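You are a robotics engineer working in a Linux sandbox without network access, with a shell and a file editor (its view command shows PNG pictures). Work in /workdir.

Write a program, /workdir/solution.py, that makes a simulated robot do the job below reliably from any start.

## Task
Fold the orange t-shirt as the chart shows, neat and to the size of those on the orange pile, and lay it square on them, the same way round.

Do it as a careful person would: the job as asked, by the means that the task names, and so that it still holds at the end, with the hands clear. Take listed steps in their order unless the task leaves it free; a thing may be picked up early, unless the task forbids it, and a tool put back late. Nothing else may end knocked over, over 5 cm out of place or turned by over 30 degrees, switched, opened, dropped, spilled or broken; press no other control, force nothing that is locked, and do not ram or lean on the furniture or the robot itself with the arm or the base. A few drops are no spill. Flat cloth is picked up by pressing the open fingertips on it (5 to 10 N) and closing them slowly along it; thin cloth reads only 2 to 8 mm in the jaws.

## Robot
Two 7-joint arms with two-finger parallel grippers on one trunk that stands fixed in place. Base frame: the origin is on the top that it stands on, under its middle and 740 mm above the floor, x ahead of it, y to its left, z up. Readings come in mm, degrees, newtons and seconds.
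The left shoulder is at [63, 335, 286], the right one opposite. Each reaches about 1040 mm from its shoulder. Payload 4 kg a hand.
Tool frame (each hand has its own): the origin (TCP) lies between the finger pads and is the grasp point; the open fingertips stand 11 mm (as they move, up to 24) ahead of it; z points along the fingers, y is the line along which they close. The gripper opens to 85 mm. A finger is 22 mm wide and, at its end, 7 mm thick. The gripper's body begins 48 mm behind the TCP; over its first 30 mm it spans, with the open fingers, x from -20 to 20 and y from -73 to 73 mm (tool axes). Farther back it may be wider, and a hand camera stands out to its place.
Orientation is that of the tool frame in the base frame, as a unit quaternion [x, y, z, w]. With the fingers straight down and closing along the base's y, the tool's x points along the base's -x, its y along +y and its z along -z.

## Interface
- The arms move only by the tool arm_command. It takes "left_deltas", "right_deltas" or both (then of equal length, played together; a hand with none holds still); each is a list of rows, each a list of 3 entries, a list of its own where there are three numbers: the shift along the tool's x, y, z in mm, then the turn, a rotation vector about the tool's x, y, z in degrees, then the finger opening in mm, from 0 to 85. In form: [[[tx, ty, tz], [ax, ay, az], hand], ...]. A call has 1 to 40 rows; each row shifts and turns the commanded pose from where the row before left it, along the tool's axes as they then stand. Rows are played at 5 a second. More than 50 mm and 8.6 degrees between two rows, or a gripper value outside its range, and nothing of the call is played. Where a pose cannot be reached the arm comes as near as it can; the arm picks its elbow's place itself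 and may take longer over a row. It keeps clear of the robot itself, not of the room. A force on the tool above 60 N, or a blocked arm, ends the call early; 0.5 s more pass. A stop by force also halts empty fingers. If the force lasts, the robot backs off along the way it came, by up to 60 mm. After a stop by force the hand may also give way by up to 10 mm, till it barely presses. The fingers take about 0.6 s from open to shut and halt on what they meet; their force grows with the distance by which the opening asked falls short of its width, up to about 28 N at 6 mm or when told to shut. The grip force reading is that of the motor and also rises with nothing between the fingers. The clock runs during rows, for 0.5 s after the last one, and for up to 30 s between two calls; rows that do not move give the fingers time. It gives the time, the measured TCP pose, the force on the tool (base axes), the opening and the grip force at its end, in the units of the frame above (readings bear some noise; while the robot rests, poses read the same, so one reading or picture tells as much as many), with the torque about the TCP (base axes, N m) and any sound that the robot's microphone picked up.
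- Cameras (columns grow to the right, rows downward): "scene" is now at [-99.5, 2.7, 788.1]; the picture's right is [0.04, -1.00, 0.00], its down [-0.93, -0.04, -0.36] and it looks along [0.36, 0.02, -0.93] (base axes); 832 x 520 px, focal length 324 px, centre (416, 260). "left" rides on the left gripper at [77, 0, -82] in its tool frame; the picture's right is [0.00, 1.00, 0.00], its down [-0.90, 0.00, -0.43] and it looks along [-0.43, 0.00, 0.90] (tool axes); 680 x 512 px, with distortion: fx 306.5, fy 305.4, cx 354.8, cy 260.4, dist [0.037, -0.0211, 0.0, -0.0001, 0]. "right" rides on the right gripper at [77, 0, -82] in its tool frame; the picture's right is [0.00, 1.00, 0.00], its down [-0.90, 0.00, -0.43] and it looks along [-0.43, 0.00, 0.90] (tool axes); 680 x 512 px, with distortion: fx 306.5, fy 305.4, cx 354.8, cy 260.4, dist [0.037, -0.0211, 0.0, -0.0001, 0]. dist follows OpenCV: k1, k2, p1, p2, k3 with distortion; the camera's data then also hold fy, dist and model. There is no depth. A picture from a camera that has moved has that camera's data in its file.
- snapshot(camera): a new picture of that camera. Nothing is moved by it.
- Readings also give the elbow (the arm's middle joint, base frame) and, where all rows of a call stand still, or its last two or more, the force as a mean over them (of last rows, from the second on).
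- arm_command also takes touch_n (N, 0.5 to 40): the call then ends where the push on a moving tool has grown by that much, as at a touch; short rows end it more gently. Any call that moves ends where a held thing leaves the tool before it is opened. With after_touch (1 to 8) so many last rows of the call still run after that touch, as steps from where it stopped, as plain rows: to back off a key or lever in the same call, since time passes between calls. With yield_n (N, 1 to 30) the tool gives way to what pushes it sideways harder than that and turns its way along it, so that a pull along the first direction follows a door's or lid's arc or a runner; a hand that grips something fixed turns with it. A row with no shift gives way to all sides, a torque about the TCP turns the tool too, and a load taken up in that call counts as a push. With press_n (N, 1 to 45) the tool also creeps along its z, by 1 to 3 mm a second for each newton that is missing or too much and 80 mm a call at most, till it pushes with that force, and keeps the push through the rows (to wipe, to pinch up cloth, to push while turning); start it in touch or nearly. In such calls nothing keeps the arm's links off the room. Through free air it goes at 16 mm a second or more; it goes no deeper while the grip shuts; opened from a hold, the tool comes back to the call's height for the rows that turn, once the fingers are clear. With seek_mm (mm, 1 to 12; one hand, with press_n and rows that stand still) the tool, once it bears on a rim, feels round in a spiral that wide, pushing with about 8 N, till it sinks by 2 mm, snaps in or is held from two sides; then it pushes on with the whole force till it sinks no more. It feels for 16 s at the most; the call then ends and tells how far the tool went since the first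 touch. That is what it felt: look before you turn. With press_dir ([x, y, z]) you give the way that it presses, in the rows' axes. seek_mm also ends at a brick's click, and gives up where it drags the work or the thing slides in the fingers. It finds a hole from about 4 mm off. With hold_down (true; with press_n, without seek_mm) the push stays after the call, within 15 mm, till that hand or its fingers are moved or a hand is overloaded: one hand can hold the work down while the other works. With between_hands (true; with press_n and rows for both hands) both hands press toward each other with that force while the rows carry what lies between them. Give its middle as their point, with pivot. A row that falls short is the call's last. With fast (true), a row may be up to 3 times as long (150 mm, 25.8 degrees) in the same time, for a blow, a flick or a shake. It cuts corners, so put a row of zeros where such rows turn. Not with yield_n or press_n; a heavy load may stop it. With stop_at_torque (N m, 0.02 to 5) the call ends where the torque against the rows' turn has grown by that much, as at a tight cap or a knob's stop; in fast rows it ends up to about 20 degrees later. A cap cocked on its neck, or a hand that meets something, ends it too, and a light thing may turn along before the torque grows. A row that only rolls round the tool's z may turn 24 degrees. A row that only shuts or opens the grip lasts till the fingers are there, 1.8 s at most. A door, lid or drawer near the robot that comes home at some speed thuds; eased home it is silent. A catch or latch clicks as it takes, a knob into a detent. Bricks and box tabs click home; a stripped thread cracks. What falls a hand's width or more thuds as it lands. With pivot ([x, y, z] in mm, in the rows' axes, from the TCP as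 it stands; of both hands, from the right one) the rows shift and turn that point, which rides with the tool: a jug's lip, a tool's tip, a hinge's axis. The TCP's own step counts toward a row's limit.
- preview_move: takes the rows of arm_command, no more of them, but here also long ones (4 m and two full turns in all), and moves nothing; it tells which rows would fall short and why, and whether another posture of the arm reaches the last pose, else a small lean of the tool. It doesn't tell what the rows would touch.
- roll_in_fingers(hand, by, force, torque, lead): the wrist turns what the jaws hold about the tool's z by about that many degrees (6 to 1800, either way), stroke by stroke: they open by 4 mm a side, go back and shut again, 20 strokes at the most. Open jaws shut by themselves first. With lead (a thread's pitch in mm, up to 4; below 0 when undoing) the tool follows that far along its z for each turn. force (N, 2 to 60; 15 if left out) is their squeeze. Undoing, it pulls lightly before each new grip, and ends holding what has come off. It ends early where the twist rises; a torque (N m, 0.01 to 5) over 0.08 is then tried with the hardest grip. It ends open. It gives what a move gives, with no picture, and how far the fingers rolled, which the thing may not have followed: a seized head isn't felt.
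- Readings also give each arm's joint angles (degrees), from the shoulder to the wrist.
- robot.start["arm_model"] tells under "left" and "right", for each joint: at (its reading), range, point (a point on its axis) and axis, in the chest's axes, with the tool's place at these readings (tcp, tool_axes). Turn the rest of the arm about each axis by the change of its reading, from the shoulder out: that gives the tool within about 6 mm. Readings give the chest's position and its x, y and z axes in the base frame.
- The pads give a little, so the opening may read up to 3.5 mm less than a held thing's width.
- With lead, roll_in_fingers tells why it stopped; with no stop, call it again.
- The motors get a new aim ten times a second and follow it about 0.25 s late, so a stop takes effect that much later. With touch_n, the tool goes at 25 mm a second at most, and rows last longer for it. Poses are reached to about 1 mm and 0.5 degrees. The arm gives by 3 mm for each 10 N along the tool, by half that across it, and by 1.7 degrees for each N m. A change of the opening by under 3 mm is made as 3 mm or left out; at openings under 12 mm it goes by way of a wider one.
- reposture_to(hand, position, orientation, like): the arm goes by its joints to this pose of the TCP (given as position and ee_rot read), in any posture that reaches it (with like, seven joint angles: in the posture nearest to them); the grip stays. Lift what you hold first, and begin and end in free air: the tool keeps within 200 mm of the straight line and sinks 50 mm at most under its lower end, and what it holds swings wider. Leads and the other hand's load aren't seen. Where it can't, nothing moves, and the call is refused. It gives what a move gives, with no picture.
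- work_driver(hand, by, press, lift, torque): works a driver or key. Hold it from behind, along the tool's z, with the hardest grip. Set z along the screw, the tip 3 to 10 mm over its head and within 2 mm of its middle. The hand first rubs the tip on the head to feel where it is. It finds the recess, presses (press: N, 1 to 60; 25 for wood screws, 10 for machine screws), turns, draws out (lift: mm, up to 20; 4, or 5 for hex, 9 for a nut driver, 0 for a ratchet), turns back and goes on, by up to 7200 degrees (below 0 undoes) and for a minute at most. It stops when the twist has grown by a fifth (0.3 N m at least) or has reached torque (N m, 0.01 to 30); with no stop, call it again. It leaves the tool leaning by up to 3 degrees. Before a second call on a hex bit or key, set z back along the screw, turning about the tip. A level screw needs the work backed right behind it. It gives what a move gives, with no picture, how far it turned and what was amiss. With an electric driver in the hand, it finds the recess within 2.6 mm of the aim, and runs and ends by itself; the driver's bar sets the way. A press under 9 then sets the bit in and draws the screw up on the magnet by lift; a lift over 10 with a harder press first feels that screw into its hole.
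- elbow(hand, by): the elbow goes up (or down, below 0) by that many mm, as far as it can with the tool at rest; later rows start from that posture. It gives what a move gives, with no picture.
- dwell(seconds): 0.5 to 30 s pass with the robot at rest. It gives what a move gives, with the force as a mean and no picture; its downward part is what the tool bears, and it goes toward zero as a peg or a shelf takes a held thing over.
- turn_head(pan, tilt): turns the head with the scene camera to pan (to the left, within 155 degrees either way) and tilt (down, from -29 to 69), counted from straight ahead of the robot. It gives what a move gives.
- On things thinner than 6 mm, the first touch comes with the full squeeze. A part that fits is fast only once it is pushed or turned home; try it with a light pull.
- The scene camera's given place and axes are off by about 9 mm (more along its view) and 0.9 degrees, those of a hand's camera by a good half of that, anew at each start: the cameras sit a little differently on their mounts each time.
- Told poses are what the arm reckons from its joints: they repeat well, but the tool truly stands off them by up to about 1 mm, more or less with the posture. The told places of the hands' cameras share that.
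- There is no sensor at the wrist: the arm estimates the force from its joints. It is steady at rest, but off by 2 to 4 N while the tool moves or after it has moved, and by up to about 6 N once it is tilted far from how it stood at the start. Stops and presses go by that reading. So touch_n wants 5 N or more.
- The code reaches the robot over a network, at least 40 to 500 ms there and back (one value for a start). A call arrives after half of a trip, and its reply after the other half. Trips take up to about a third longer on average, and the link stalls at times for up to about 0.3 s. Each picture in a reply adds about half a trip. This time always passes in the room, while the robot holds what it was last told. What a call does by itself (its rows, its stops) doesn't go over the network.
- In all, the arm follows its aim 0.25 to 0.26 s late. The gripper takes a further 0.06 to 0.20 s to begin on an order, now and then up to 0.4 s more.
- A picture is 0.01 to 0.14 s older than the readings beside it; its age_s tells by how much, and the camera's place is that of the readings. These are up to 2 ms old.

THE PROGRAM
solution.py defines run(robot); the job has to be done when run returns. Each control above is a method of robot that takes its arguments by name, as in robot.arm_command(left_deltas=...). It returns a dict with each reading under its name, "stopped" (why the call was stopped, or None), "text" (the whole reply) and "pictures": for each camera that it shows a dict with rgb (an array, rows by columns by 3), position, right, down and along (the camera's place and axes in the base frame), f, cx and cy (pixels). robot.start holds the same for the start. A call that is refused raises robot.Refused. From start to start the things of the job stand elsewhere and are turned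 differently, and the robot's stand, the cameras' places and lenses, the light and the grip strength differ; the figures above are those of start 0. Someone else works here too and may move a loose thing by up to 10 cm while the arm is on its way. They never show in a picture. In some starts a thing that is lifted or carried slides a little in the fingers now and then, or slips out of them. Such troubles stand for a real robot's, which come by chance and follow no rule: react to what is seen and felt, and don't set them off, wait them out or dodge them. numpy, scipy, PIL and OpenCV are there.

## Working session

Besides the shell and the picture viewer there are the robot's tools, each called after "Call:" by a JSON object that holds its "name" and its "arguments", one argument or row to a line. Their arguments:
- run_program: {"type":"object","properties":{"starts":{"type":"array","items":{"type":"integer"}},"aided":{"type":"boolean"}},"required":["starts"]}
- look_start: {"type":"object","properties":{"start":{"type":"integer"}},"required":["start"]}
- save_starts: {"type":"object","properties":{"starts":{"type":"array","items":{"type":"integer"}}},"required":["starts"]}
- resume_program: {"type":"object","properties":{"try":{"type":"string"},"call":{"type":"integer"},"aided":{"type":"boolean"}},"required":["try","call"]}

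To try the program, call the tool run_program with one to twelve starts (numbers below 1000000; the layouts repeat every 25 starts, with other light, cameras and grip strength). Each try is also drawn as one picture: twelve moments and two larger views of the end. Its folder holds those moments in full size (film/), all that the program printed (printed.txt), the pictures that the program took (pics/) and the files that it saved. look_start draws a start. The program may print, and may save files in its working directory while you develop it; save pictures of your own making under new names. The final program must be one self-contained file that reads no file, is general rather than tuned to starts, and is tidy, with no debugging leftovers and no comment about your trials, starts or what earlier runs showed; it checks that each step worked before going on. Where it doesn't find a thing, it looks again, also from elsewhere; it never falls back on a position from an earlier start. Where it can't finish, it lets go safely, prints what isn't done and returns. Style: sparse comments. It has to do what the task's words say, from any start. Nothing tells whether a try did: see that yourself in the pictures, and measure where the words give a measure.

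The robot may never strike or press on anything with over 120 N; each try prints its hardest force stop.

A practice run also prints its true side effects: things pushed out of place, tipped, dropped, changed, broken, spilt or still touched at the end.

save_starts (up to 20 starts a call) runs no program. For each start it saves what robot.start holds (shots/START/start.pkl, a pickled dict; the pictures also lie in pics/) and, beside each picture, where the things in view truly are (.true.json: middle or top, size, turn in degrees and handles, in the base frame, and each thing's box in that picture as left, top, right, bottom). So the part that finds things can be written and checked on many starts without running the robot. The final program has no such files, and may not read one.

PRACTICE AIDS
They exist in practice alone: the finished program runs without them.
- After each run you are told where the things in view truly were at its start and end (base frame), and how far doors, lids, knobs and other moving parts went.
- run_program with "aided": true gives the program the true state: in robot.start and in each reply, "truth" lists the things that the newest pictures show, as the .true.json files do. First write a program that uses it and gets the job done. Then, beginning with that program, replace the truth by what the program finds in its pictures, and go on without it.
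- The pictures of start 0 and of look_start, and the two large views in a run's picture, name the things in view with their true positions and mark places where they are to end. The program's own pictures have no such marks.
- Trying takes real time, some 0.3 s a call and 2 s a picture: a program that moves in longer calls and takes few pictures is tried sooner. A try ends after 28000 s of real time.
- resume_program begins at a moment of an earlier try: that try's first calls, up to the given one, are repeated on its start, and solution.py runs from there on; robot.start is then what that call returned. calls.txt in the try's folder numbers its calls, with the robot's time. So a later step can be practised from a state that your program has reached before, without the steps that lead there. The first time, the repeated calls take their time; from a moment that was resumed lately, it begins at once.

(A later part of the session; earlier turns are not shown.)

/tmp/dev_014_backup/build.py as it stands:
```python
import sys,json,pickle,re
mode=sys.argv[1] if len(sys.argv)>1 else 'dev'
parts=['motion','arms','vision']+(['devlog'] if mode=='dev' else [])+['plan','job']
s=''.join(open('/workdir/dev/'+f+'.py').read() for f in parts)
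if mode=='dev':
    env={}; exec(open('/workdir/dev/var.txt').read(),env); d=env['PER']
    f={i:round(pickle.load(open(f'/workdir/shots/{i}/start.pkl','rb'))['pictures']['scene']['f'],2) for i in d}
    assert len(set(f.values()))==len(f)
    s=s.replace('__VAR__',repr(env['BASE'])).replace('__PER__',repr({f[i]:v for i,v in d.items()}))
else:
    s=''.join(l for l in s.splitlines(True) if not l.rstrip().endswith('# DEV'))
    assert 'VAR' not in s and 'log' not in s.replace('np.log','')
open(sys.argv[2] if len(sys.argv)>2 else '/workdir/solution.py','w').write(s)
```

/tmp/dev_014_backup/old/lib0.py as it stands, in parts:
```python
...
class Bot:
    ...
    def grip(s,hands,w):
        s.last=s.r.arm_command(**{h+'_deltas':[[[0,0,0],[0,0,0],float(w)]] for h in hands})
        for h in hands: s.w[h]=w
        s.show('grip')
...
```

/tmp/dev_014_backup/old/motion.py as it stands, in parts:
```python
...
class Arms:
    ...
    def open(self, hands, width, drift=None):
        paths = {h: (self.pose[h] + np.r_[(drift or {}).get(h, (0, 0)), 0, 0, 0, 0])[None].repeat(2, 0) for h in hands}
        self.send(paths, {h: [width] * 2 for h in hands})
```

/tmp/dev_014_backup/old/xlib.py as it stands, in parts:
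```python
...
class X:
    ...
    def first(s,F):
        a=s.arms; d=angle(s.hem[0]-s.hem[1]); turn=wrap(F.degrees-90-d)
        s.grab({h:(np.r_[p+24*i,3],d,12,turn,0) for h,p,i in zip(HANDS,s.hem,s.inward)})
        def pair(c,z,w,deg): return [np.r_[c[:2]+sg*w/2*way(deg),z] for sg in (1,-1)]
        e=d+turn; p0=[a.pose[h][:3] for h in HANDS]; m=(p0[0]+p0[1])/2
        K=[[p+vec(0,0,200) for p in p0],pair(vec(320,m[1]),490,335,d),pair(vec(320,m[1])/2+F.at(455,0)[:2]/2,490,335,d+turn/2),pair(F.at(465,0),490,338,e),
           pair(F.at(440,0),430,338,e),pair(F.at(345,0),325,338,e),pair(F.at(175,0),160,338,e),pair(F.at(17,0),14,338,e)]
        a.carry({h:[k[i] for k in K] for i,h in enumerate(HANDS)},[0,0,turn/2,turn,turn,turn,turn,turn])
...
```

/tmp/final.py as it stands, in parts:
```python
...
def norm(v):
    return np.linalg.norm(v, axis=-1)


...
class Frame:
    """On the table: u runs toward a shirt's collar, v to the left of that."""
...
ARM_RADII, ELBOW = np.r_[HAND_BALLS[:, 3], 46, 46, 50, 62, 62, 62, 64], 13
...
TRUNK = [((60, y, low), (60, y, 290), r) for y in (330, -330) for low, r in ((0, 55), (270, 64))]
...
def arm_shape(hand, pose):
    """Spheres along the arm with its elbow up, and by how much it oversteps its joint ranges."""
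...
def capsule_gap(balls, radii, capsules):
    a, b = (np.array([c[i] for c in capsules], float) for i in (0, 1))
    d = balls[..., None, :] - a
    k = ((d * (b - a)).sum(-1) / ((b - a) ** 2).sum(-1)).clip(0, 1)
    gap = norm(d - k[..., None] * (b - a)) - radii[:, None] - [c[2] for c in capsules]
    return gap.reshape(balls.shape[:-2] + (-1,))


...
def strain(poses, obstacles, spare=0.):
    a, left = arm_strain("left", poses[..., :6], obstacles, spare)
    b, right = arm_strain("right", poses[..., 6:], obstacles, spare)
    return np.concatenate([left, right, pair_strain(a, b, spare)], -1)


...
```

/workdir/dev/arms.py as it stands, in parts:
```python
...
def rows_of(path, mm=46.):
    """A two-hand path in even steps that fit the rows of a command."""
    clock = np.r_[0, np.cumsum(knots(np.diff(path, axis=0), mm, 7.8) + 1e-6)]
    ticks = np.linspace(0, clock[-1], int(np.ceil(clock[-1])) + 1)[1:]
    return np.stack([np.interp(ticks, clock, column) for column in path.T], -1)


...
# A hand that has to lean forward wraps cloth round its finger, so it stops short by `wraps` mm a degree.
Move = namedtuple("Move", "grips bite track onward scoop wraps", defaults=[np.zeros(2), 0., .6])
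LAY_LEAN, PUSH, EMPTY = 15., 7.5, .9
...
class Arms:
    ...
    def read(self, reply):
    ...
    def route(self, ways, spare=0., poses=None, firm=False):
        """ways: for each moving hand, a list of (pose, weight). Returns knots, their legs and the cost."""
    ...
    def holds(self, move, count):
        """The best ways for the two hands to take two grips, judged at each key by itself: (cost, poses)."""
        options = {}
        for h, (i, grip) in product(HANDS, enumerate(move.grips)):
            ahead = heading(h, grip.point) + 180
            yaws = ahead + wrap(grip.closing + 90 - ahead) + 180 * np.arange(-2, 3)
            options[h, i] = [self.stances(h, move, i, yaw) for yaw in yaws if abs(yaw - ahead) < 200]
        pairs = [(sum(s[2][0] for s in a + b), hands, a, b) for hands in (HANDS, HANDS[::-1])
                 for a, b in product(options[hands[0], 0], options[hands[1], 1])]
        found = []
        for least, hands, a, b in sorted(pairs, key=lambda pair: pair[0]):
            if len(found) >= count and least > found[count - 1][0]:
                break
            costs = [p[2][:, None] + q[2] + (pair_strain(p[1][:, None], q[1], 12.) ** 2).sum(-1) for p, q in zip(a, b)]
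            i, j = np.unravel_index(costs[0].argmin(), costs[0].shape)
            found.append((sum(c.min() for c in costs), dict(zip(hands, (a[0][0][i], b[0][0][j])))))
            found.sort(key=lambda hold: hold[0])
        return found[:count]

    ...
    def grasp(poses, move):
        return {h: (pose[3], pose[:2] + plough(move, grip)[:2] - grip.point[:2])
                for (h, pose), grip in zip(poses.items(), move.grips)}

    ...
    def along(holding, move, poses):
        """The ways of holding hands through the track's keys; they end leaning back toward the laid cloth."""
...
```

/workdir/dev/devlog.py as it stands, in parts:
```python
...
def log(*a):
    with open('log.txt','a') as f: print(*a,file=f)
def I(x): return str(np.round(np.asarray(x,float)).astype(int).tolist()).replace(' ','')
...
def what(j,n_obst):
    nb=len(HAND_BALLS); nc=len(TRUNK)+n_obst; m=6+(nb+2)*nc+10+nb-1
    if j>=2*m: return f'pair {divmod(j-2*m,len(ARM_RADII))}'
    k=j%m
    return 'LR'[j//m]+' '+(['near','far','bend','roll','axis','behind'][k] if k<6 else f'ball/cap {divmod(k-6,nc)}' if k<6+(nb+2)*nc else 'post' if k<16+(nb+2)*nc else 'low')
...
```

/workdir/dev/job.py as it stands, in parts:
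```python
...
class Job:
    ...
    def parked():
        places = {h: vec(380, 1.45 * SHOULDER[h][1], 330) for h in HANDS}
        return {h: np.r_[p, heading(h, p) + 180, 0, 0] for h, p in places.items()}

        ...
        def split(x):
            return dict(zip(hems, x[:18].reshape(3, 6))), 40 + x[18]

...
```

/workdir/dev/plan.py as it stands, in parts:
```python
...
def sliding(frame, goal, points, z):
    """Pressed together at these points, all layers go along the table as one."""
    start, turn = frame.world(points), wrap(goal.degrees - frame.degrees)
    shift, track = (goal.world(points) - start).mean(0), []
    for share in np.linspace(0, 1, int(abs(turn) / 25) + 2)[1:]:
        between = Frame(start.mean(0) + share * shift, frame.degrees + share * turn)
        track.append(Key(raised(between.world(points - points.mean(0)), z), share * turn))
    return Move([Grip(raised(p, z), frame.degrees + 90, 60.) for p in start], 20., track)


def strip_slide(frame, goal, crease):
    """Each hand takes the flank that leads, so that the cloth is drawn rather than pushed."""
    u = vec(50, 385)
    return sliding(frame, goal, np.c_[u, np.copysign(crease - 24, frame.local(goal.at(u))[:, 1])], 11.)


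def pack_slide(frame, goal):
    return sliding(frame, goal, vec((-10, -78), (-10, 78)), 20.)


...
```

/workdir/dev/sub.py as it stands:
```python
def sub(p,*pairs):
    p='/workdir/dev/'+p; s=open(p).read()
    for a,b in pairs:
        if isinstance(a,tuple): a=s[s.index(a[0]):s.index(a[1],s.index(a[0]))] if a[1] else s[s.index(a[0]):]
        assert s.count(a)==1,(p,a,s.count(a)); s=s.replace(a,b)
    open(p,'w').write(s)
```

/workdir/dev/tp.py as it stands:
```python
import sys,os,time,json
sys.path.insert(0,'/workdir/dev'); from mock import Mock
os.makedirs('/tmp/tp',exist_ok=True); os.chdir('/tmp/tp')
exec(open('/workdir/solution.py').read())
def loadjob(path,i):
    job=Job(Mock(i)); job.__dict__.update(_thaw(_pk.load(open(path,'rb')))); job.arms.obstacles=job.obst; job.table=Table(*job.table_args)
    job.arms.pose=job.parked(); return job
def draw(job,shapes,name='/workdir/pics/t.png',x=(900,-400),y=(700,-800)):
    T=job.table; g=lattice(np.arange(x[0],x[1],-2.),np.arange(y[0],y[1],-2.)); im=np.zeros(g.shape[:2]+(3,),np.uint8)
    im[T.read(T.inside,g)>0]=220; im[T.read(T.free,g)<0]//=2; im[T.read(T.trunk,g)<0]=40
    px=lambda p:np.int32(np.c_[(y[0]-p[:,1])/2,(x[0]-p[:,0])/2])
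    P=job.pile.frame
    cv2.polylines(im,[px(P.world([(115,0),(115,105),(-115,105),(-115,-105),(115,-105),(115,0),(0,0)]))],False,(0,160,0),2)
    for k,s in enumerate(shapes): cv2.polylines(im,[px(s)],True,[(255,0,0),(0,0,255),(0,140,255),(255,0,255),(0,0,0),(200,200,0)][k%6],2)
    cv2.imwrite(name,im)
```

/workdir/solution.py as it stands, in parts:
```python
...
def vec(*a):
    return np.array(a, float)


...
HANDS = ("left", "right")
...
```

```bash
cd /workdir; grep -h -A1 "^folded" runs/031_start{19,20,22}/log.txt runs/030_start{219,220}/log.txt | cut -c1-200; cat > /tmp/t5.py <<'E'
exec(open('/workdir/dev/tp.py').read())
job=loadjob('/workdir/runs/031_start19/state_bring_round().pkl',19)
A=job.arms
import re
def show(mv):
    A.pose=job.parked()
    for c,poses in A.holds(mv,10):
        ways=A.along(A.grasp(poses,mv),mv,poses)
        path,legs,cost=A.route(ways,0.,poses)
        s=strain(rows_of(path),A.obstacles)
        print('  ',round(c),round(cost),{h:I(p) for h,p in poses.items()},'->',I(path[-1]),round(s.max()),what(int(s.max(0).argmax()),len(A.obstacles)))
for run in ('031_start19','031_start20','031_start22'):
    L=open(f'/workdir/runs/{run}/log.txt').read().split('STEP bring_round')[1]
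    m=re.search(r'folded (\S+) (\S+)',L); fr=Frame(eval(m[1]),eval(m[2]))
    g=eval(re.search(r'plan .* s (\[.*?\])',L)[1]); goal=Frame(g[:2],g[2])
    print(run,I(fr.origin),fr.degrees,g); show(pack_slide(fr,goal))
print('strip 20')
L=open('/workdir/runs/031_start20/log.txt').read()
print([l for l in L.split('\n') if l.startswith('plan')][0])
job=loadjob('/workdir/runs/031_start20/state_slide([-1],).pkl',20); A=job.arms
show(strip_slide(job.first,job.second,job.crease))
E
python3 /tmp/t5.py
```

```text
folded [238,-86] -91 [252,224]
plan 71 prior 73 rough 134 ['410', '124'] 74 s [196,-130,19] 1  BEST
--
folded [218,-113] -24 [253,226]
plan 71 prior 35 rough 103 ['387', '41'] 42 s [199,-116,66] 1  BEST
--
folded [196,-112] 63 [255,222]
STEP stack() at 481.1
--
folded [196,-112] 63 [255,223]
pack [196,-112] 63 [255,223] [104,116] [[53,-84],[63,84]] 60
--
folded [194,-122] 61 [246,225]
pack [194,-122] 61 [246,225] [101,112] [[46,-84],[54,84]] 66
--
folded [212,-67] -95 [247,203]
plan 71 prior 55 rough 139 ['460', '82'] 88 s [209,-131,15] 1  BEST
--
folded [212,-108] -24 [251,203]
plan 71 prior 32 rough 120 ['444', '56'] 54 s [193,-110,46] 1  BEST
--
folded [190,-108] 43 [254,202]
STEP stack() at 485.7
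--
folded [190,-108] 43 [254,202]
pack [190,-108] 43 [254,202] [106,113] [[55,-84],[62,84]] 59
--
folded [287,-168] -90 [256,217]
plan 71 prior 39 rough 113 ['572', '61'] 46 s [244,-131,10] 1  BEST
--
folded [245,-131] 6 [257,218]
STEP stack() at 381.2
--
folded [245,-131] 5 [257,218]
pack [245,-131] 5 [257,218] [111,113] [[60,-84],[62,84]] 59
--
folded [218,-83] -86 [251,214]
plan 71 prior 44 rough 103 ['393', '126'] 96 s [196,-107,34] 1  BEST
--
folded [241,69] 93 [259,209]
plan 71 prior 36 rough 113 ['437', '4'] 61 s [200,-90,43] 1  BEST
031_start19 [238,-86] -91.0 [196, -130, 19]
   14 120 {'right': '[160,-70,21,89,0,4]', 'left': '[316,-77,20,89,0,0]'} -> [161,-60,20,199,-1,-2,208,-208,20,199,-7,-7] 4 pair (9, 9)
   16 110 {'left': '[160,-75,20,89,0,0]', 'right': '[316,-77,20,89,0,0]'} -> [212,-207,20,198,28,-7,161,-59,20,199,-3,-3] 2 pair (7, 5)
   20 179 {'left': '[160,-75,20,89,0,0]', 'right': '[316,-77,20,269,0,0]'} -> [212,-207,20,199,39,-2,161,-59,20,378,-1,-5] 3 pair (7, 7)
   30 139 {'right': '[160,-75,20,269,0,0]', 'left': '[316,-77,20,89,0,0]'} -> [161,-60,20,199,-1,-2,212,-207,20,379,-6,-7] 4 pair (9, 9)
   105 66 {'left': '[160,-75,20,-31,0,0]', 'right': '[316,-77,20,89,0,0]'} -> [212,-207,20,79,16,-10,161,-60,20,199,-13,-1] 2 pair (11, 11)
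   109 75 {'left': '[160,-75,20,-31,0,0]', 'right': '[316,-77,20,269,0,0]'} -> [212,-207,20,79,20,-11,161,-59,20,378,-11,-8] 1 pair (9, 16)
   2225 364 {'right': '[160,-70,21,89,0,4]', 'left': '[316,-77,20,269,0,0]'} -> [161,-60,20,379,0,-27,208,-208,20,199,-6,-7] 5 L roll
   2241 465 {'right': '[160,-75,20,269,0,0]', 'left': '[316,-77,20,269,0,0]'} -> [161,-60,20,378,-2,-28,212,-207,20,379,-6,-7] 5 L roll
   2674 92694 {'left': '[160,-85,22,269,0,-12]', 'right': '[316,-77,20,89,0,0]'} -> [222,-204,20,367,-20,-45,161,-59,20,199,2,-31] 86 pair (11, 11)
   2675 80002 {'left': '[160,-85,22,269,0,-12]', 'right': '[316,-77,20,269,0,0]'} -> [222,-204,20,370,-21,-46,161,-59,20,389,7,-26] 83 pair (11, 11)
031_start20 [212,-67] -95.0 [209, -131, 15]
   16 72 {'left': '[135,-50,20,85,0,0]', 'right': '[291,-64,20,85,0,0]'} -> [220,-209,20,194,21,-10,179,-58,20,195,-7,-4] 1 pair (7, 5)
   20 103 {'left': '[135,-50,20,85,0,0]', 'right': '[291,-64,20,265,0,0]'} -> [220,-209,20,193,19,-12,179,-58,20,372,-11,-11] 2 pair (9, 16)
   26 138 {'right': '[135,-50,20,265,0,0]', 'left': '[291,-64,20,85,0,0]'} -> [179,-58,20,195,-1,-2,220,-209,20,375,-6,-6] 4 pair (9, 9)
   47 380 {'right': '[144,-56,22,145,10,-7]', 'left': '[291,-64,20,85,0,0]'} -> [179,-58,20,195,-4,-6,222,-199,20,254,-7,-2] 5 R near
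   154 63 {'left': '[126,-44,22,-35,-10,7]', 'right': '[283,-68,22,205,-7,-3]'} -> [217,-219,20,75,19,-11,185,-64,20,315,-6,-1] 1 pair (9, 16)
   154 147 {'left': '[128,-45,22,-35,-7,5]', 'right': '[291,-53,23,85,1,16]'} -> [217,-217,20,76,26,-9,169,-61,20,195,-4,2] 3 pair (9, 16)
   1995 196 {'right': '[135,-50,20,265,0,0]', 'left': '[291,-64,20,265,0,0]'} -> [179,-58,20,374,3,-27,220,-209,20,375,-6,-6] 2 L ball/cap (4, 5)
   2015 212 {'right': '[144,-56,22,145,10,-7]', 'left': '[291,-64,20,265,0,0]'} -> [179,-58,20,374,3,-26,222,-199,20,255,-4,-5] 3 R near
   2471 78848 {'left': '[134,-61,22,265,-1,-12]', 'right': '[291,-64,20,265,0,0]'} -> [230,-206,20,366,-21,-45,179,-58,20,382,5,-30] 81 pair (11, 11)
   2474 62845 {'left': '[134,-61,22,265,-1,-12]', 'right': '[291,-64,20,85,0,0]'} -> [230,-206,20,375,12,-39,179,-58,20,199,-30,9] 53 pair (5, 3)
031_start22 [287,-168] -90.0 [244, -131, 10]
   16 54 {'left': '[209,-158,20,90,0,0]', 'right': '[365,-158,20,90,0,0]'} -> [248,-210,20,190,12,-8,221,-56,20,190,-13,1] 2 pair (9, 16)
   16 76 {'right': '[209,-167,22,90,0,-8]', 'left': '[365,-158,20,90,0,0]'} -> [221,-56,20,190,-1,-1,256,-208,20,190,-2,-1] 4 pair (9, 9)
   21 60 {'left': '[209,-158,20,90,0,0]', 'right': '[365,-158,20,270,0,0]'} -> [248,-210,20,188,16,-11,221,-56,20,368,-11,-8] 0 pair (7, 7)
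   29 77 {'right': '[209,-167,22,270,0,-8]', 'left': '[365,-158,20,90,0,0]'} -> [221,-56,20,190,-1,-1,256,-208,20,370,-2,-2] 4 pair (9, 9)
   127 57 {'left': '[209,-158,20,-30,0,0]', 'right': '[365,-158,20,90,0,0]'} -> [248,-210,20,70,11,-7,221,-56,20,190,-13,1] 2 pair (9, 16)
   129 104 {'left': '[209,-158,20,-30,0,0]', 'right': '[365,-158,20,270,0,0]'} -> [248,-210,20,70,25,-8,221,-56,20,370,0,-1] 2 pair (9, 16)
   1701 208 {'right': '[209,-167,22,90,0,-8]', 'left': '[365,-158,20,270,0,0]'} -> [221,-56,20,369,4,-26,256,-208,20,190,-2,-2] 3 L roll
   1714 207 {'right': '[209,-167,22,270,0,-8]', 'left': '[365,-158,20,270,0,0]'} -> [221,-56,20,369,4,-26,256,-208,20,370,-2,-2] 3 L roll
   2182 30673 {'left': '[209,-169,22,270,0,-12]', 'right': '[365,-158,20,90,0,0]'} -> [258,-208,20,372,13,-38,221,-56,20,198,-28,8] 41 pair (5, 3)
   2185 107976 {'left': '[209,-169,22,270,0,-12]', 'right': '[365,-158,20,270,0,0]'} -> [258,-208,20,368,-46,-58,221,-56,20,369,12,-25] 73 pair (11, 10)
strip 20
plan 10 prior 415 rough 445 ['122', '65', '100'] 19 s -1 [252,166,260] [198,183,256]  BEST
   51 50 {'left': '[165,140,13,260,1,8]', 'right': '[103,-209,15,260,-4,-24]'} -> [110,162,11,256,-4,12,24,-181,11,256,3,-17] 0 R near
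   52 50 {'left': '[165,140,13,80,1,8]', 'right': '[103,-209,15,260,-4,-24]'} -> [110,162,11,76,-4,12,24,-181,11,256,3,-17] 0 R near
   105 30 {'right': '[157,137,13,320,-6,5]', 'left': '[113,-205,15,140,18,-15]'} -> [34,-178,11,136,8,-7,101,160,11,316,-10,7] 0 pair (13, 13)
   184 29 {'right': '[153,128,14,380,-15,-5]', 'left': '[113,-205,15,140,18,-15]'} -> [34,-178,11,136,8,-6,97,151,11,376,-10,7] 0 pair (13, 13)
   221 30 {'right': '[157,137,13,140,-6,5]', 'left': '[113,-205,15,140,18,-15]'} -> [34,-178,11,136,8,-7,101,160,11,136,-10,7] 0 pair (13, 13)
   254 30 {'right': '[157,137,13,320,-6,5]', 'left': '[113,-205,15,-40,18,-15]'} -> [34,-178,11,-44,8,-7,101,160,11,316,-10,7] 0 pair (13, 13)
   262 80 {'right': '[156,137,16,140,-21,18]', 'left': '[103,-209,15,260,-3,-20]'} -> [24,-181,11,250,-4,-11,101,161,11,136,-19,10] 1 L roll
   265 62034 {'right': '[172,134,16,380,26,10]', 'left': '[96,-202,16,200,-26,-10]'} -> [17,-174,11,196,5,-10,117,157,11,376,-6,10] 80 pair (12, 12)
   284 73492 {'right': '[165,141,16,260,5,28]', 'left': '[98,-201,19,200,-41,-15]'} -> [19,-173,11,196,5,-11,110,163,11,256,-7,9] 77 pair (11, 11)
   370 30 {'right': '[157,137,13,140,-6,5]', 'left': '[113,-205,15,-40,18,-15]'} -> [34,-178,11,-44,8,-7,101,160,11,136,-10,7] 0 pair (13, 13)
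```

```bash
cd /workdir; cp solution.py dev/old/v032.py; cat > /tmp/e.py <<'E'
exec(open('/workdir/dev/sub.py').read())
sub('arms.py',
('''Move = namedtuple("Move", "grips bite track onward scoop wraps", defaults=[np.zeros(2), 0., .6])''',
 '''# In a pressed move the arms do not keep clear by themselves, so each mm by which they cross costs `crossing`.
Move = namedtuple("Move", "grips bite track onward scoop wraps crossing", defaults=[np.zeros(2), 0., .6, 0.])'''),
('''        pairs = [(sum(s[2][0] for s in a + b), hands, a, b) for hands in (HANDS, HANDS[::-1])
''','''        lead = vec(*(b[1] - a[1] for a, b in [[grip.point for grip in move.grips], *(key.points for key in move.track)]))
        crossed = {hands: move.crossing * max(*(sign * lead), 0) for hands, sign in ((HANDS, 1), (HANDS[::-1], -1))}
        pairs = [(crossed[hands] + sum(s[2][0] for s in a + b), hands, a, b) for hands in crossed
'''),
('''found.append((sum(c.min() for c in costs), dict''','''found.append((crossed[hands] + sum(c.min() for c in costs), dict'''),
)
sub('plan.py',('''for p in start], 20., track)''','''for p in start], 20., track, crossing=3.)'''))
E
python3 /tmp/e.py; python3 dev/build.py; python3 /tmp/t5.py | cut -c1-190 | grep -v "^   [0-9]\{4\}"; cat dev/dry2.sh; cat dev/dry.py; cat dev/mock.py
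```

```text
031_start19 [238,-86] -91.0 [196, -130, 19]
   22 120 {'right': '[160,-70,21,89,0,4]', 'left': '[316,-77,20,89,0,0]'} -> [161,-60,20,199,-1,-2,208,-208,20,199,-7,-7] 4 pair (9, 9)
   38 139 {'right': '[160,-75,20,269,0,0]', 'left': '[316,-77,20,89,0,0]'} -> [161,-60,20,199,-1,-2,212,-207,20,379,-6,-7] 4 pair (9, 9)
   483 110 {'left': '[160,-75,20,89,0,0]', 'right': '[316,-77,20,89,0,0]'} -> [212,-207,20,198,28,-7,161,-59,20,199,-3,-3] 2 pair (7, 5)
   487 179 {'left': '[160,-75,20,89,0,0]', 'right': '[316,-77,20,269,0,0]'} -> [212,-207,20,199,39,-2,161,-59,20,378,-1,-5] 3 pair (7, 7)
   572 66 {'left': '[160,-75,20,-31,0,0]', 'right': '[316,-77,20,89,0,0]'} -> [212,-207,20,79,16,-10,161,-60,20,199,-13,-1] 2 pair (11, 11)
   576 75 {'left': '[160,-75,20,-31,0,0]', 'right': '[316,-77,20,269,0,0]'} -> [212,-207,20,79,20,-11,161,-59,20,378,-11,-8] 1 pair (9, 16)
031_start20 [212,-67] -95.0 [209, -131, 15]
   67 138 {'right': '[135,-50,20,265,0,0]', 'left': '[291,-64,20,85,0,0]'} -> [179,-58,20,195,-1,-2,220,-209,20,375,-6,-6] 4 pair (9, 9)
   87 380 {'right': '[144,-56,22,145,10,-7]', 'left': '[291,-64,20,85,0,0]'} -> [179,-58,20,195,-4,-6,222,-199,20,254,-7,-2] 5 R near
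   481 72 {'left': '[135,-50,20,85,0,0]', 'right': '[291,-64,20,85,0,0]'} -> [220,-209,20,194,21,-10,179,-58,20,195,-7,-4] 1 pair (7, 5)
   485 103 {'left': '[135,-50,20,85,0,0]', 'right': '[291,-64,20,265,0,0]'} -> [220,-209,20,193,19,-12,179,-58,20,372,-11,-11] 2 pair (9, 16)
   619 63 {'left': '[126,-44,22,-35,-10,7]', 'right': '[283,-68,22,205,-7,-3]'} -> [217,-219,20,75,19,-11,185,-64,20,315,-6,-1] 1 pair (9, 16)
   619 147 {'left': '[128,-45,22,-35,-7,5]', 'right': '[291,-53,23,85,1,16]'} -> [217,-217,20,76,26,-9,169,-61,20,195,-4,2] 3 pair (9, 16)
031_start22 [287,-168] -90.0 [244, -131, 10]
   16 76 {'right': '[209,-167,22,90,0,-8]', 'left': '[365,-158,20,90,0,0]'} -> [221,-56,20,190,-1,-1,256,-208,20,190,-2,-1] 4 pair (9, 9)
   29 77 {'right': '[209,-167,22,270,0,-8]', 'left': '[365,-158,20,90,0,0]'} -> [221,-56,20,190,-1,-1,256,-208,20,370,-2,-2] 4 pair (9, 9)
   477 54 {'left': '[209,-158,20,90,0,0]', 'right': '[365,-158,20,90,0,0]'} -> [248,-210,20,190,12,-8,221,-56,20,190,-13,1] 2 pair (9, 16)
   482 60 {'left': '[209,-158,20,90,0,0]', 'right': '[365,-158,20,270,0,0]'} -> [248,-210,20,188,16,-11,221,-56,20,368,-11,-8] 0 pair (7, 7)
   588 57 {'left': '[209,-158,20,-30,0,0]', 'right': '[365,-158,20,90,0,0]'} -> [248,-210,20,70,11,-7,221,-56,20,190,-13,1] 2 pair (9, 16)
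   590 104 {'left': '[209,-158,20,-30,0,0]', 'right': '[365,-158,20,270,0,0]'} -> [248,-210,20,70,25,-8,221,-56,20,370,0,-1] 2 pair (9, 16)
strip 20
plan 10 prior 415 rough 445 ['122', '65', '100'] 19 s -1 [252,166,260] [198,183,256]  BEST
   51 50 {'left': '[165,140,13,260,1,8]', 'right': '[103,-209,15,260,-4,-24]'} -> [110,162,11,256,-4,12,24,-181,11,256,3,-17] 0 R near
   52 50 {'left': '[165,140,13,80,1,8]', 'right': '[103,-209,15,260,-4,-24]'} -> [110,162,11,76,-4,12,24,-181,11,256,3,-17] 0 R near
   690 99 {'left': '[165,140,13,260,1,8]', 'right': '[96,-202,16,380,-26,-10]'} -> [110,162,11,256,-10,10,17,-174,11,376,-17,-17] 0 L roll
   692 93 {'left': '[165,140,13,80,1,8]', 'right': '[96,-202,16,380,-26,-10]'} -> [110,162,11,76,-10,10,17,-174,11,376,-16,-16] 1 L near
   973 391 {'left': '[165,140,13,260,1,8]', 'right': '[112,-205,17,140,25,-21]'} -> [110,162,11,256,-10,10,33,-178,11,136,0,-19] 13 R roll
   975 417 {'left': '[165,140,13,80,1,8]', 'right': '[112,-205,17,140,25,-21]'} -> [110,162,11,76,-10,10,33,-178,11,136,0,-17] 13 R roll
#!/bin/bash
cd /workdir; A=(); B=(); k=0; for s in "$@"; do if ((k++%2)); then B+=($s); else A+=($s); fi; done
sed 's#/tmp/dry#/tmp/dry2#g' dev/dry.py > /tmp/dry2.py
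OMP_NUM_THREADS=1 OPENBLAS_NUM_THREADS=1 python3 dev/dry.py "${A[@]}" > /tmp/a.txt 2>&1 &
OMP_NUM_THREADS=1 OPENBLAS_NUM_THREADS=1 python3 /tmp/dry2.py "${B[@]}" > /tmp/b.txt 2>&1; wait; cat /tmp/a.txt /tmp/b.txt | grep -v -E 'strain ([7-9]|1[01]) ' | cut -c1-150
import sys,os,time,json,traceback
sys.path.insert(0,'/workdir/dev'); from mock import Mock
os.makedirs('/tmp/dry',exist_ok=True); os.chdir('/tmp/dry')
exec(open(os.environ.get('SOL','/workdir/solution.py')).read())
LAY=json.load(open('/workdir/dev/layouts.json'))
class Sim(Mock):
    def __init__(s,i):
        Mock.__init__(s,i); s.l=LAY[str(i%25)]; s.pile=Frame(s.l['pile'],s.l['pyaw']+90)
        hem=find_hem(View(s.start['pictures']['scene'])); c=np.array(s.l['hem'])
        s.shirt=Frame(c.mean(0),angle(c[1]-c[0])).world(Frame(hem.corners.mean(0),angle(hem.corners[1]-hem.corners[0])).local(hem.outline))
        sc=View(s.start['pictures']['scene']); s.icons=[o for o in sc.outlines(150.,150.) if area(o)<4000 and norm(sc.ground(sc.pixels(raised(o.mean(0),150.)),30.)-s.pile.origin)>220]
    def snapshot(s,camera):
        p=dict(s.start['pictures'][camera])
        if camera=='scene':
            t=np.radians(69); p.update(position=[-100,0,788],right=[0,-1,0],down=[-np.sin(t),0,-np.cos(t)],along=[np.cos(t),0,-np.sin(t)])
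        else:
            r=Rotation.from_quat(s.s[camera+'_ee_rot']); p.update(position=s.s[camera+'_position']+r.apply([77,0,-82]),right=r.apply([0,1,0]),down=r.apply(unit([-.9,0,-.43])),along=r.apply(unit([-.43,0,.9])))
        v=View(p); H,W=v.rgb.shape[:2]; g=v.ground(lattice(np.arange(W),np.arange(H)).transpose(1,0,2),0.)
        im=np.where((g@way(s.l['a'])<s.l['edge'])[...,None],200,110).astype(np.uint8).repeat(3,-1)
        def draw(o,z,c):
            q=v.pixels(raised(along(o,4.),z)); q=q[q[:,0]>-999]
            if len(q)>2: cv2.fillPoly(im,[np.int32(q*16)],c,cv2.LINE_AA,4)
        O=(200,80,35); draw(s.shirt,3,O); draw(s.pile.world([(115,103),(115,-103),(-115,-103),(-115,103)]),33,O); draw(s.pile.at(-43)+50*way(np.arange(0,360,10)),41,(230,230,230))
        for o in s.icons: draw(o,150,O)
        p['rgb']=im; return dict(s.s,pictures={camera:p})
Arms.drift=lambda s,h:0
FLAT=np.r_[OUTLINE[:6],[(464,0)],OUTLINE[6:]]
def hook(name,after):
    f=getattr(Job,name)
    def g(self,*a,**k): r=f(self,*a,**k); after(self,self.robot,*a); return r
    setattr(Job,name,g)
def put(s,frame,loc): s.loc=along(loc,4.); s.fr=frame; s.shirt=frame.world(s.loc)
def after_play(j,s,*a):
    f=sys._getframe(2); n=f.f_code.co_name; side=f.f_locals.get('side')
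    if n=='spread':
        L=f.f_locals
        if L['stop'] and not getattr(s,'stopped',0): s.stopped=1; put(s,L['stop'],vec((0,168),(120,160),(300,50),(300,-50),(120,-160),(0,-168)))
        else: put(s,j.first,FLAT)
    if n=='fold_side': put(s,s.fr,np.c_[s.loc[:,0],side*np.minimum(side*s.loc[:,1],104)])
hook('play',after_play)
_ly=lying
def lying(views,grid,z): return _ly(views,grid,z)&(grid.shape[0]>50)
hook('fold_hem',lambda j,s,*a:put(s,j.frame,np.c_[np.maximum(s.loc[:,0],240)-360,s.loc[:,1]]))
_push=Arms.push
def push(a,move,poses):
    _push(a,move,poses); L=sys._getframe(2).f_locals; put(a.robot,L.get('goal') or L['self'].place,a.robot.loc)
Arms.push=push
_fs=find_shoulders
def find_shoulders(views,expected):
    try: _fs(views,expected)
    except Failed: pass
    return expected
for i in sys.argv[1:]:
    open('log.txt','w').close(); t=time.time(); m=Sim(int(i))
    try: run(m)
    except Exception: traceback.print_exc()
    print('=====',i,'%.1f s'%(time.time()-t),'sim %.0f'%m.s['time'])
    L=open('log.txt').read().split('\n')
    print('\n'.join(l[:200] for l in L if os.environ.get('FULL') or 'strain' in l or 'FAIL' in l or 'RETRY' in l or 'BEST' in l))
import numpy as np, pickle, copy
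from scipy.spatial.transform import Rotation as R
class Mock:
    class Refused(Exception): pass
    def __init__(s,i):
        import json
        s.start=pickle.load(open(f'/workdir/shots/{i}/start.pkl','rb')); s.start['truth']=json.load(open(f'/workdir/shots/{i}/pics/000_scene.true.json'))['things']
        s.s=dict(s.start); s.s['text']=''; s.hd={}
    def arm_command(s,left_deltas=None,right_deltas=None,**k):
        s.s=dict(s.s); n=0
        if left_deltas and right_deltas: assert len(left_deltas)==len(right_deltas)
        for h,rows in (('left',left_deltas),('right',right_deltas)):
            if not rows: continue
            n=len(rows); assert 1<=n<=40
            p=np.array(s.s[h+'_position']); r=R.from_quat(s.s[h+'_ee_rot'])
            for t,a,w in rows:
                assert np.linalg.norm(t)<=50 and np.linalg.norm(a)<=8.6 and 0<=w<=85
                p=p+r.apply(t); r=r*R.from_rotvec(a,degrees=True)
            s.s[h+'_position']=p.tolist(); s.s[h+'_ee_rot']=r.as_quat().tolist(); s.s[h+'_gripper_width']=max(w,5.5)
            sg=1 if h=='right' else -1; sh=np.array([60,-330*sg]); z=r.apply([0,0,1]); wr=(p-310*z)[:2]-sh; hd=np.degrees(np.arctan2(wr[1],wr[0]))
            old=s.hd.get(h); s.hd[h]=hd; q=list(s.s[h+'_joint angles'])
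            if old is None: o=np.array(s.start[h+'_position'])[:2]-sh; old=np.degrees(np.arctan2(o[1],o[0]))
            x=r.apply([-1,0,0]); l=np.cross([0,0,-1],z); n_=np.linalg.norm(l)
            if n_>1e-6: x=R.from_rotvec(-l/n_*np.arccos(-z[2])).apply(x)
            guess=sg*q[6]-sum(a[2] for t,a,w in rows)-((hd-old+180)%360-180); roll=np.degrees(np.arctan2(x[1],x[0]))-hd-180
            q[6]=sg*(guess+(roll-guess+180)%360-180); s.s[h+'_joint angles']=q
        s.s['time']+=n*.2+.6
        return s.s
    def snapshot(s,camera): return s.s
    def turn_head(s,**k): return s.s
    def reposture_to(s,**k): return s.s
    def dwell(s,**k): return s.s
    def elbow(s,**k): return s.s
```

```bash
cd /workdir; cat > /tmp/t6.py <<'E'
exec(open('/workdir/dev/tp.py').read())
import glob,re
sys.path.insert(0,'/workdir/dev'); import fk
def room(P):
    a=arm_shape('left',P[:6])[0]; b=arm_shape('right',P[6:])[0]
    g=(norm(a[:,None]-b)-ARM_RADII[:,None]-ARM_RADII)[11:,11:].min()
    return g,min(capsule_gap(x[11:],ARM_RADII[11:],TRUNK[-2:]).min() for x in (a,b))
out=[]
for f in sorted(glob.glob('/workdir/runs/0[23]*_start*/log.txt')):
    if re.search('/02[0-3]_',f): continue
    L=open(f).read().split('\n'); step=''
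    for k,l in enumerate(L):
        if l.startswith('STEP'): step=l.split()[1]
        if l.startswith('   moved') and len(L)>k+2 and re.search(r'w(19|20|21)\.',L[k+2]) and L[k+2].startswith('t='):
            PP=[dict(re.findall(r'\| ([lr]) (\[.*?\])',x)) for x in L[k+1:k+3]]
            if min(map(len,PP))<2: continue
            PP=[np.array(eval(P['l'])+eval(P['r']),float) for P in PP]
            r=np.min([room(P) for P in PP],0)
            out.append((min(r[0]+50,r[1]),f[14:-8],step,I(r),'cross',I(max(P[7]-P[1] for P in PP)),I(PP[0]),I(PP[1]),'BLOCKED' if 'blocked' in L[k+2] else ''))
print(len(out))
for o in sorted(out)[:48]: print(*o[1:])
E
python3 /tmp/t6.py
```

```text
173
029_start3 slide([-1],) [25,18] cross 299 [273,-58,13,71,-1,-4,50,207,16,310,-13,15] [192,-181,5,64,0,0,-3,118,5,304,1,1] 
031_start23 slide([-1],) [28,19] cross 296 [285,-75,12,134,3,-3,42,177,15,314,-11,12] [198,-180,5,124,0,0,-1,116,5,304,1,1] 
027_start128 slide([-1],) [27,19] cross 297 [277,-58,12,72,-1,-4,50,206,15,312,-13,15] [194,-179,5,64,0,-1,-1,118,5,304,1,1] 
029_start6 slide([-1],) [26,20] cross 293 [277,-69,12,135,0,0,32,176,15,315,-11,11] [194,-176,5,124,0,0,-2,117,5,304,1,0] 
027_start131 slide([-1],) [19,21] cross 293 [279,-65,11,138,0,0,24,169,15,317,-12,11] [187,-165,5,124,1,0,-10,128,5,304,0,0] 
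026_start123 slide([-1],) [23,21] cross 290 [277,-68,12,138,0,0,21,164,14,318,-12,11] [187,-164,5,124,0,0,-9,126,6,304,0,0] 
030_start203 slide([-1],) [24,23] cross 293 [268,-72,12,137,0,0,14,167,15,317,-12,11] [196,-177,5,125,0,0,-2,116,5,304,0,1] 
030_start206 slide([-1],) [22,24] cross 294 [280,-64,13,137,0,0,27,168,14,317,-12,11] [194,-178,5,124,0,0,-2,116,5,304,0,0] 
026_start103 slide([-1],) [25,24] cross 300 [310,-52,14,139,6,-5,41,181,15,319,-12,11] [203,-183,5,124,0,0,0,117,5,304,0,1] 
029_start23 slide([-1],) [23,25] cross 292 [286,-63,12,137,0,0,31,172,15,317,-11,11] [196,-176,5,124,0,0,-1,116,5,304,0,0] 
030_start223 slide([-1],) [24,25] cross 299 [297,-62,14,137,6,-6,39,181,16,317,-12,11] [202,-183,5,124,0,0,-1,116,5,304,0,0] 
031_start9 slide([-1],) [13,30] cross 349 [125,-191,15,140,15,-13,169,152,14,320,-9,8] [41,-185,7,136,7,-9,99,164,7,316,-11,8] 
026_start106 slide([-1],) [40,30] cross 296 [274,-98,12,130,0,0,69,158,14,371,12,2] [186,-196,8,120,-7,-10,30,100,7,366,6,-8] 
030_start219 slide([-1],) [15,30] cross 347 [122,-186,16,140,16,-13,165,158,15,320,-9,8] [40,-184,6,136,7,-8,99,163,8,316,-12,8] 
027_start125 slide([-1],) [16,31] cross 347 [128,-184,15,138,15,-13,183,157,14,318,-9,8] [42,-185,7,136,7,-9,100,162,7,316,-12,8] 
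027_start144 slide([-1],) [15,31] cross 350 [124,-192,16,139,15,-13,168,150,14,320,-9,8] [43,-186,6,136,7,-9,103,164,8,316,-11,9] 
030_start200 slide([-1],) [14,32] cross 349 [131,-191,16,139,15,-13,176,153,15,320,-12,10] [41,-185,6,136,7,-8,100,164,8,316,-11,9] 
031_start20 slide([-1],) [28,32] cross 351 [125,-191,16,139,16,-13,171,152,14,319,-9,8] [56,-194,12,136,9,-11,130,157,8,315,-10,8] BLOCKED
027_start148 slide([-1],) [22,32] cross 305 [276,-97,12,130,0,0,65,171,14,250,4,11] [185,-195,6,120,-4,-3,23,110,5,240,2,1] 
031_start20 slide([-1],) [110,59] cross -348 [149,161,14,77,3,12,65,-187,16,257,-5,-20] [112,165,8,76,-3,13,24,-185,7,256,4,-17] 
031_start19 slide([-1],) [118,65] cross -349 [178,164,14,258,2,12,101,-185,16,258,-4,-20] [111,165,8,256,-4,13,23,-184,7,255,2,-17] 
029_start19 slide([-1],) [114,65] cross -350 [139,159,14,85,1,12,103,-196,16,264,-2,-20] [112,165,8,76,-3,13,24,-185,6,255,1,-18] 
031_start11 slide([1],) [116,66] cross -344 [101,188,15,105,-5,19,190,-156,13,104,2,-8] [24,185,7,105,1,18,111,-162,8,104,-3,-13] 
029_start0 slide([1],) [116,66] cross -350 [106,190,16,100,-3,20,167,-160,15,280,2,-12] [24,186,7,105,1,18,111,-166,8,284,-4,-13] 
026_start120 slide([1],) [104,66] cross -350 [98,196,16,102,-4,20,169,-154,14,281,2,-12] [38,184,6,110,3,18,101,-172,8,280,-3,-15] 
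026_start114 slide([-1],) [116,71] cross -351 [172,156,14,80,2,12,111,-195,16,260,-4,-20] [114,165,8,76,-4,13,26,-186,6,255,0,-18] 
027_start145 slide([-1],) [117,71] cross -351 [173,161,15,80,2,12,112,-190,16,260,-3,-20] [115,165,8,76,-4,13,26,-186,7,255,0,-18] 
031_start22 bring_round() [23,106] cross 155 [208,-157,21,89,0,0,365,-158,21,90,0,0] [244,-211,16,188,24,-10,224,-56,10,188,0,0] BLOCKED
027_start125 bring_round() [23,94] cross 156 [152,-14,21,84,0,0,307,-29,21,84,0,0] [201,-213,15,183,20,-11,192,-57,10,184,-3,-2] 
031_start14 slide([1],) [104,74] cross -354 [106,195,16,97,-3,20,151,-159,15,278,1,-12] [43,183,6,104,2,18,105,-173,8,280,-4,-15] 
031_start0 slide([1],) [110,76] cross -345 [77,183,16,104,-4,19,161,-162,14,283,3,-12] [42,183,6,103,2,17,105,-173,8,280,-4,-14] 
030_start220 slide([1],) [106,77] cross -355 [111,196,15,96,-2,20,147,-159,14,276,1,-12] [44,182,6,103,2,17,106,-173,7,280,-4,-15] 
031_start19 bring_round() [69,77] cross 143 [161,-75,21,89,0,0,316,-78,21,89,0,0] [177,-182,14,158,20,-4,237,-39,12,158,-2,3] BLOCKED
026_start109 slide([1],) [100,79] cross -350 [107,191,15,101,-4,20,172,-159,14,281,2,-12] [37,184,7,114,0,18,99,-173,8,280,-4,-15] 
031_start20 bring_round() [59,79] cross 143 [135,-51,21,86,0,0,290,-64,21,85,0,0] [174,-177,14,158,19,-5,235,-34,10,158,0,2] BLOCKED
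026_start120 bring_round() [33,136] cross 12 [288,1,21,261,0,0,133,13,23,262,-2,-16] [312,-106,9,271,-1,-1,155,-123,11,271,-2,-2] 
027_start144 bring_round() [34,140] cross 8 [294,-5,21,83,0,0,138,3,24,263,-2,-16] [200,207,11,184,-10,6,216,50,9,363,0,1] 
031_start4 slide([1],) [133,88] cross -340 [98,185,15,105,-5,20,191,-157,13,105,2,-8] [45,176,7,109,0,16,157,-164,7,108,-5,-9] 
031_start22 slide([-1],) [147,88] cross -336 [206,149,13,254,1,4,109,-188,16,254,-5,-19] [155,159,7,252,-4,8,45,-177,7,250,0,-16] 
027_start141 bring_round() [43,168] cross 69 [181,-59,20,116,0,0,323,10,21,296,0,0] [215,-107,10,106,0,0,365,-63,9,286,0,0] 
029_start22 slide([-1],) [135,94] cross -343 [182,155,13,259,1,8,116,-193,16,259,-4,-20] [165,164,8,252,-5,8,56,-179,7,252,0,-17] 
029_start13 bring_round() [45,182] cross 50 [369,49,21,271,0,0,212,45,22,271,0,0] [321,-117,9,251,0,0,172,-67,9,251,0,0] 
027_start142 bring_round() [45,149] cross 163 [295,-268,22,104,2,-8,328,-105,24,164,-15,5] [219,-192,8,24,0,-1,378,-186,9,84,0,0] 
027_start126 bring_round() [47,191] cross 26 [323,71,22,131,0,0,205,-31,21,311,0,0] [333,-155,9,81,0,0,178,-129,9,261,-1,-2] 
029_start10 bring_round() [49,192] cross -16 [336,-178,22,93,0,-4,181,-194,24,273,1,-16] [249,23,8,183,0,0,261,-134,8,364,0,0] 
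031_start4 bring_round() [50,159] cross 42 [303,22,21,105,0,0,152,-18,21,285,0,0] [337,-118,9,75,0,0,186,-76,9,255,0,0] 
029_start22 bring_round() [52,157] cross 48 [293,-76,21,72,0,0,145,-28,21,252,0,0] [257,15,9,172,0,0,229,-138,9,352,-1,0] 
026_start124 bring_round() [53,138] cross 164 [293,-264,24,105,3,-12,322,-100,24,165,-16,4] [177,-168,8,35,0,-1,334,-128,9,95,0,0] 
```

```bash
cd /workdir; cat > /tmp/t7.py <<'E'
exec(open('/workdir/dev/tp.py').read())
import re,glob
def room(P):
    a=arm_shape('left',P[:,:6])[0]; b=arm_shape('right',P[:,6:])[0]
    g=(norm(a[:,:,None]-b[:,None])-ARM_RADII[:,None]-ARM_RADII)[:,11:,11:].min()
    return g,min(capsule_gap(x[:,11:],ARM_RADII[11:],TRUNK[-2:]).min() for x in (a,b))
def show(mv,n=4):
    A.pose=job.parked()
    for c,poses in A.holds(mv,n):
        ways=A.along(A.grasp(poses,mv),mv,poses)
        path,legs,cost=A.route(ways,0.,poses)
        s=strain(rows_of(path),A.obstacles)
        print('  ',round(c),round(cost),I(path[0]),'->',I(path[-1]),round(s.max()),what(int(s.max(0).argmax()),len(A.obstacles)),'room',I(room(path)))
for run in sys.argv[1:]:
    f=glob.glob(f'/workdir/runs/{run}/state_slide*.pkl')
    if not f: continue
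    job=loadjob(f[0],int(run.split('start')[1])%25); A=job.arms
    print(run,I(np.r_[job.first.origin,job.first.degrees]),I(np.r_[job.second.origin,job.second.degrees]))
    mv=strip_slide(job.first,job.second,job.crease)
    show(mv,3); print('   no penalty'); show(mv._replace(crossing=0.),1)
E
python3 /tmp/t7.py 030_start203 030_start206 030_start223 029_start3 026_start106 027_start148 030_start200 031_start9 030_start216
```

```text
030_start203 [69,248,312] [46,189,304]
   38 179 [36,164,15,132,-13,15,267,-92,11,132,0,0] -> [1,111,11,126,-37,6,194,-176,11,124,-1,-9] 2 L ball/cap (4, 5) room [111,140]
   45 179 [36,164,15,132,-13,15,267,-92,11,312,0,0] -> [1,111,11,126,-37,6,194,-176,11,304,-1,-9] 2 L ball/cap (4, 5) room [111,140]
   93 72 [52,159,16,12,27,6,267,-92,11,132,0,0] -> [16,103,11,6,4,2,194,-176,11,124,-5,-6] 4 L ball/cap (2, 4) room [239,48]
   no penalty
   26 0 [264,-89,12,132,-3,3,35,165,14,312,-11,12] -> [191,-172,11,124,0,0,0,111,11,304,0,0] 0 L near room [22,25]
030_start206 [69,248,312] [46,189,304]
   38 190 [35,164,15,132,-13,15,266,-93,11,132,0,0] -> [0,110,11,126,-37,6,193,-176,11,124,-1,-9] 2 L ball/cap (4, 5) room [111,140]
   45 190 [35,164,15,132,-13,15,266,-93,11,312,0,0] -> [0,110,11,126,-37,6,193,-176,11,304,-1,-9] 2 L ball/cap (4, 5) room [111,140]
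   93 65 [51,158,16,12,27,6,266,-93,11,132,0,0] -> [16,102,11,7,6,1,193,-176,11,124,-5,-6] 4 L ball/cap (2, 4) room [245,48]
   no penalty
   26 0 [263,-89,12,132,-3,3,35,164,14,312,-11,12] -> [191,-172,11,124,0,0,0,110,11,304,0,0] 0 L near room [22,25]
030_start223 [69,248,312] [46,189,304]
   38 205 [36,165,15,132,-13,15,267,-92,11,132,0,0] -> [1,111,11,125,-39,9,194,-175,11,124,0,-10] 2 L ball/cap (4, 5) room [102,141]
   45 205 [36,165,15,132,-13,15,267,-92,11,312,0,0] -> [1,111,11,125,-39,9,194,-175,11,304,0,-10] 2 L ball/cap (4, 5) room [102,141]
   93 67 [52,159,16,12,27,6,267,-92,11,132,0,0] -> [17,103,11,6,4,2,194,-175,11,124,-5,-6] 4 L ball/cap (2, 4) room [238,48]
   no penalty
   26 0 [264,-88,12,132,-3,3,36,165,14,312,-11,12] -> [192,-172,11,124,0,0,1,111,11,304,0,0] 0 L near room [22,26]
029_start3 [69,248,312] [46,189,304]
   38 182 [35,164,15,132,-13,15,266,-92,11,132,0,0] -> [0,110,11,126,-37,6,193,-176,11,124,-1,-9] 2 L ball/cap (4, 5) room [111,140]
   45 182 [35,164,15,132,-13,15,266,-92,11,312,0,0] -> [0,110,11,126,-37,6,193,-176,11,304,-1,-9] 2 L ball/cap (4, 5) room [111,140]
   93 74 [52,159,16,12,27,6,266,-92,11,132,0,0] -> [16,103,11,7,4,2,193,-176,11,124,-5,-6] 4 L ball/cap (2, 4) room [239,48]
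   no penalty
   26 0 [263,-89,12,132,-3,3,35,164,14,312,-11,12] -> [191,-172,11,124,0,0,0,111,11,304,0,0] 0 L near room [22,25]
026_start106 [92,229,308] [60,178,300]
   30 200 [54,149,14,128,-10,13,267,-123,11,128,0,0] -> [11,104,11,143,2,2,184,-195,11,120,-8,-8] 3 L near room [188,73]
   37 200 [54,149,14,128,-10,13,267,-123,11,308,0,0] -> [11,104,11,143,2,2,184,-195,11,300,-8,-8] 3 L near room [188,73]
   95 127 [70,142,16,8,28,4,267,-123,11,128,0,0] -> [26,95,11,0,25,-9,184,-195,11,120,-8,-8] 2 L ball/cap (2, 4) room [298,42]
   no penalty
   30 200 [54,149,14,128,-10,13,267,-123,11,128,0,0] -> [11,104,11,143,2,2,184,-195,11,120,-8,-8] 3 L near room [188,73]
027_start148 [92,229,308] [60,178,300]
   30 240 [54,149,14,128,-10,13,266,-123,11,128,0,0] -> [11,104,11,143,2,2,183,-195,11,120,-8,-9] 5 L near room [188,73]
   37 240 [54,149,14,128,-10,13,266,-123,11,308,0,0] -> [11,104,11,143,2,2,183,-195,11,300,-8,-9] 5 L near room [188,73]
   95 193 [70,142,16,8,28,4,266,-123,11,128,0,0] -> [26,95,11,6,15,-3,183,-195,11,120,-8,-9] 6 L ball/cap (2, 4) room [275,42]
   no penalty
   30 240 [54,149,14,128,-10,13,266,-123,11,128,0,0] -> [11,104,11,143,2,2,183,-195,11,120,-8,-9] 5 L near room [188,73]
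030_start200 [252,166,260] [198,183,256]
   51 50 [165,140,13,260,1,8,104,-209,15,260,-4,-24] -> [110,162,11,256,-4,12,25,-181,11,256,3,-17] 0 R near room [114,64]
   52 50 [165,140,13,80,1,8,104,-209,15,260,-4,-24] -> [110,162,11,76,-4,12,25,-181,11,256,3,-17] 0 R near room [114,64]
   691 128 [165,140,13,260,1,8,97,-202,16,380,-26,-10] -> [110,162,11,256,-10,10,18,-174,11,376,-20,-20] 0 L roll room [92,143]
   no penalty
   51 50 [165,140,13,260,1,8,104,-209,15,260,-4,-24] -> [110,162,11,256,-4,12,25,-181,11,256,3,-17] 0 R near room [114,64]
031_start9 [252,166,260] [198,183,256]
   51 50 [165,140,13,260,1,8,103,-209,15,260,-4,-24] -> [109,162,11,256,-4,12,24,-181,11,256,3,-17] 0 R near room [114,63]
   52 50 [165,140,13,80,1,8,103,-209,15,260,-4,-24] -> [109,162,11,76,-4,12,24,-181,11,256,3,-17] 0 R near room [114,63]
   690 99 [165,140,13,260,1,8,96,-202,16,380,-26,-10] -> [109,162,11,256,-9,10,17,-174,11,376,-17,-17] 1 R roll room [103,136]
   no penalty
   51 50 [165,140,13,260,1,8,103,-209,15,260,-4,-24] -> [109,162,11,256,-4,12,24,-181,11,256,3,-17] 0 R near room [114,63]
030_start216 [473,-187,136] [413,-257,136]
   3 62 [139,22,11,136,0,0,380,-211,11,136,0,0] -> [79,-48,11,137,-8,8,320,-281,11,136,0,0] 4 L ball/cap (1, 5) room [192,120]
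   10 62 [139,22,11,136,0,0,380,-211,11,316,0,0] -> [79,-48,11,137,-8,8,320,-281,11,316,0,0] 4 L ball/cap (1, 5) room [192,120]
   24 175 [139,22,11,-44,0,0,380,-211,11,136,0,0] -> [79,-48,11,-42,-15,19,320,-281,11,136,0,0] 5 L ball/cap (4, 5) room [141,129]
   no penalty
   3 62 [139,22,11,136,0,0,380,-211,11,136,0,0] -> [79,-48,11,137,-8,8,320,-281,11,136,0,0] 4 L ball/cap (1, 5) room [192,120]
```

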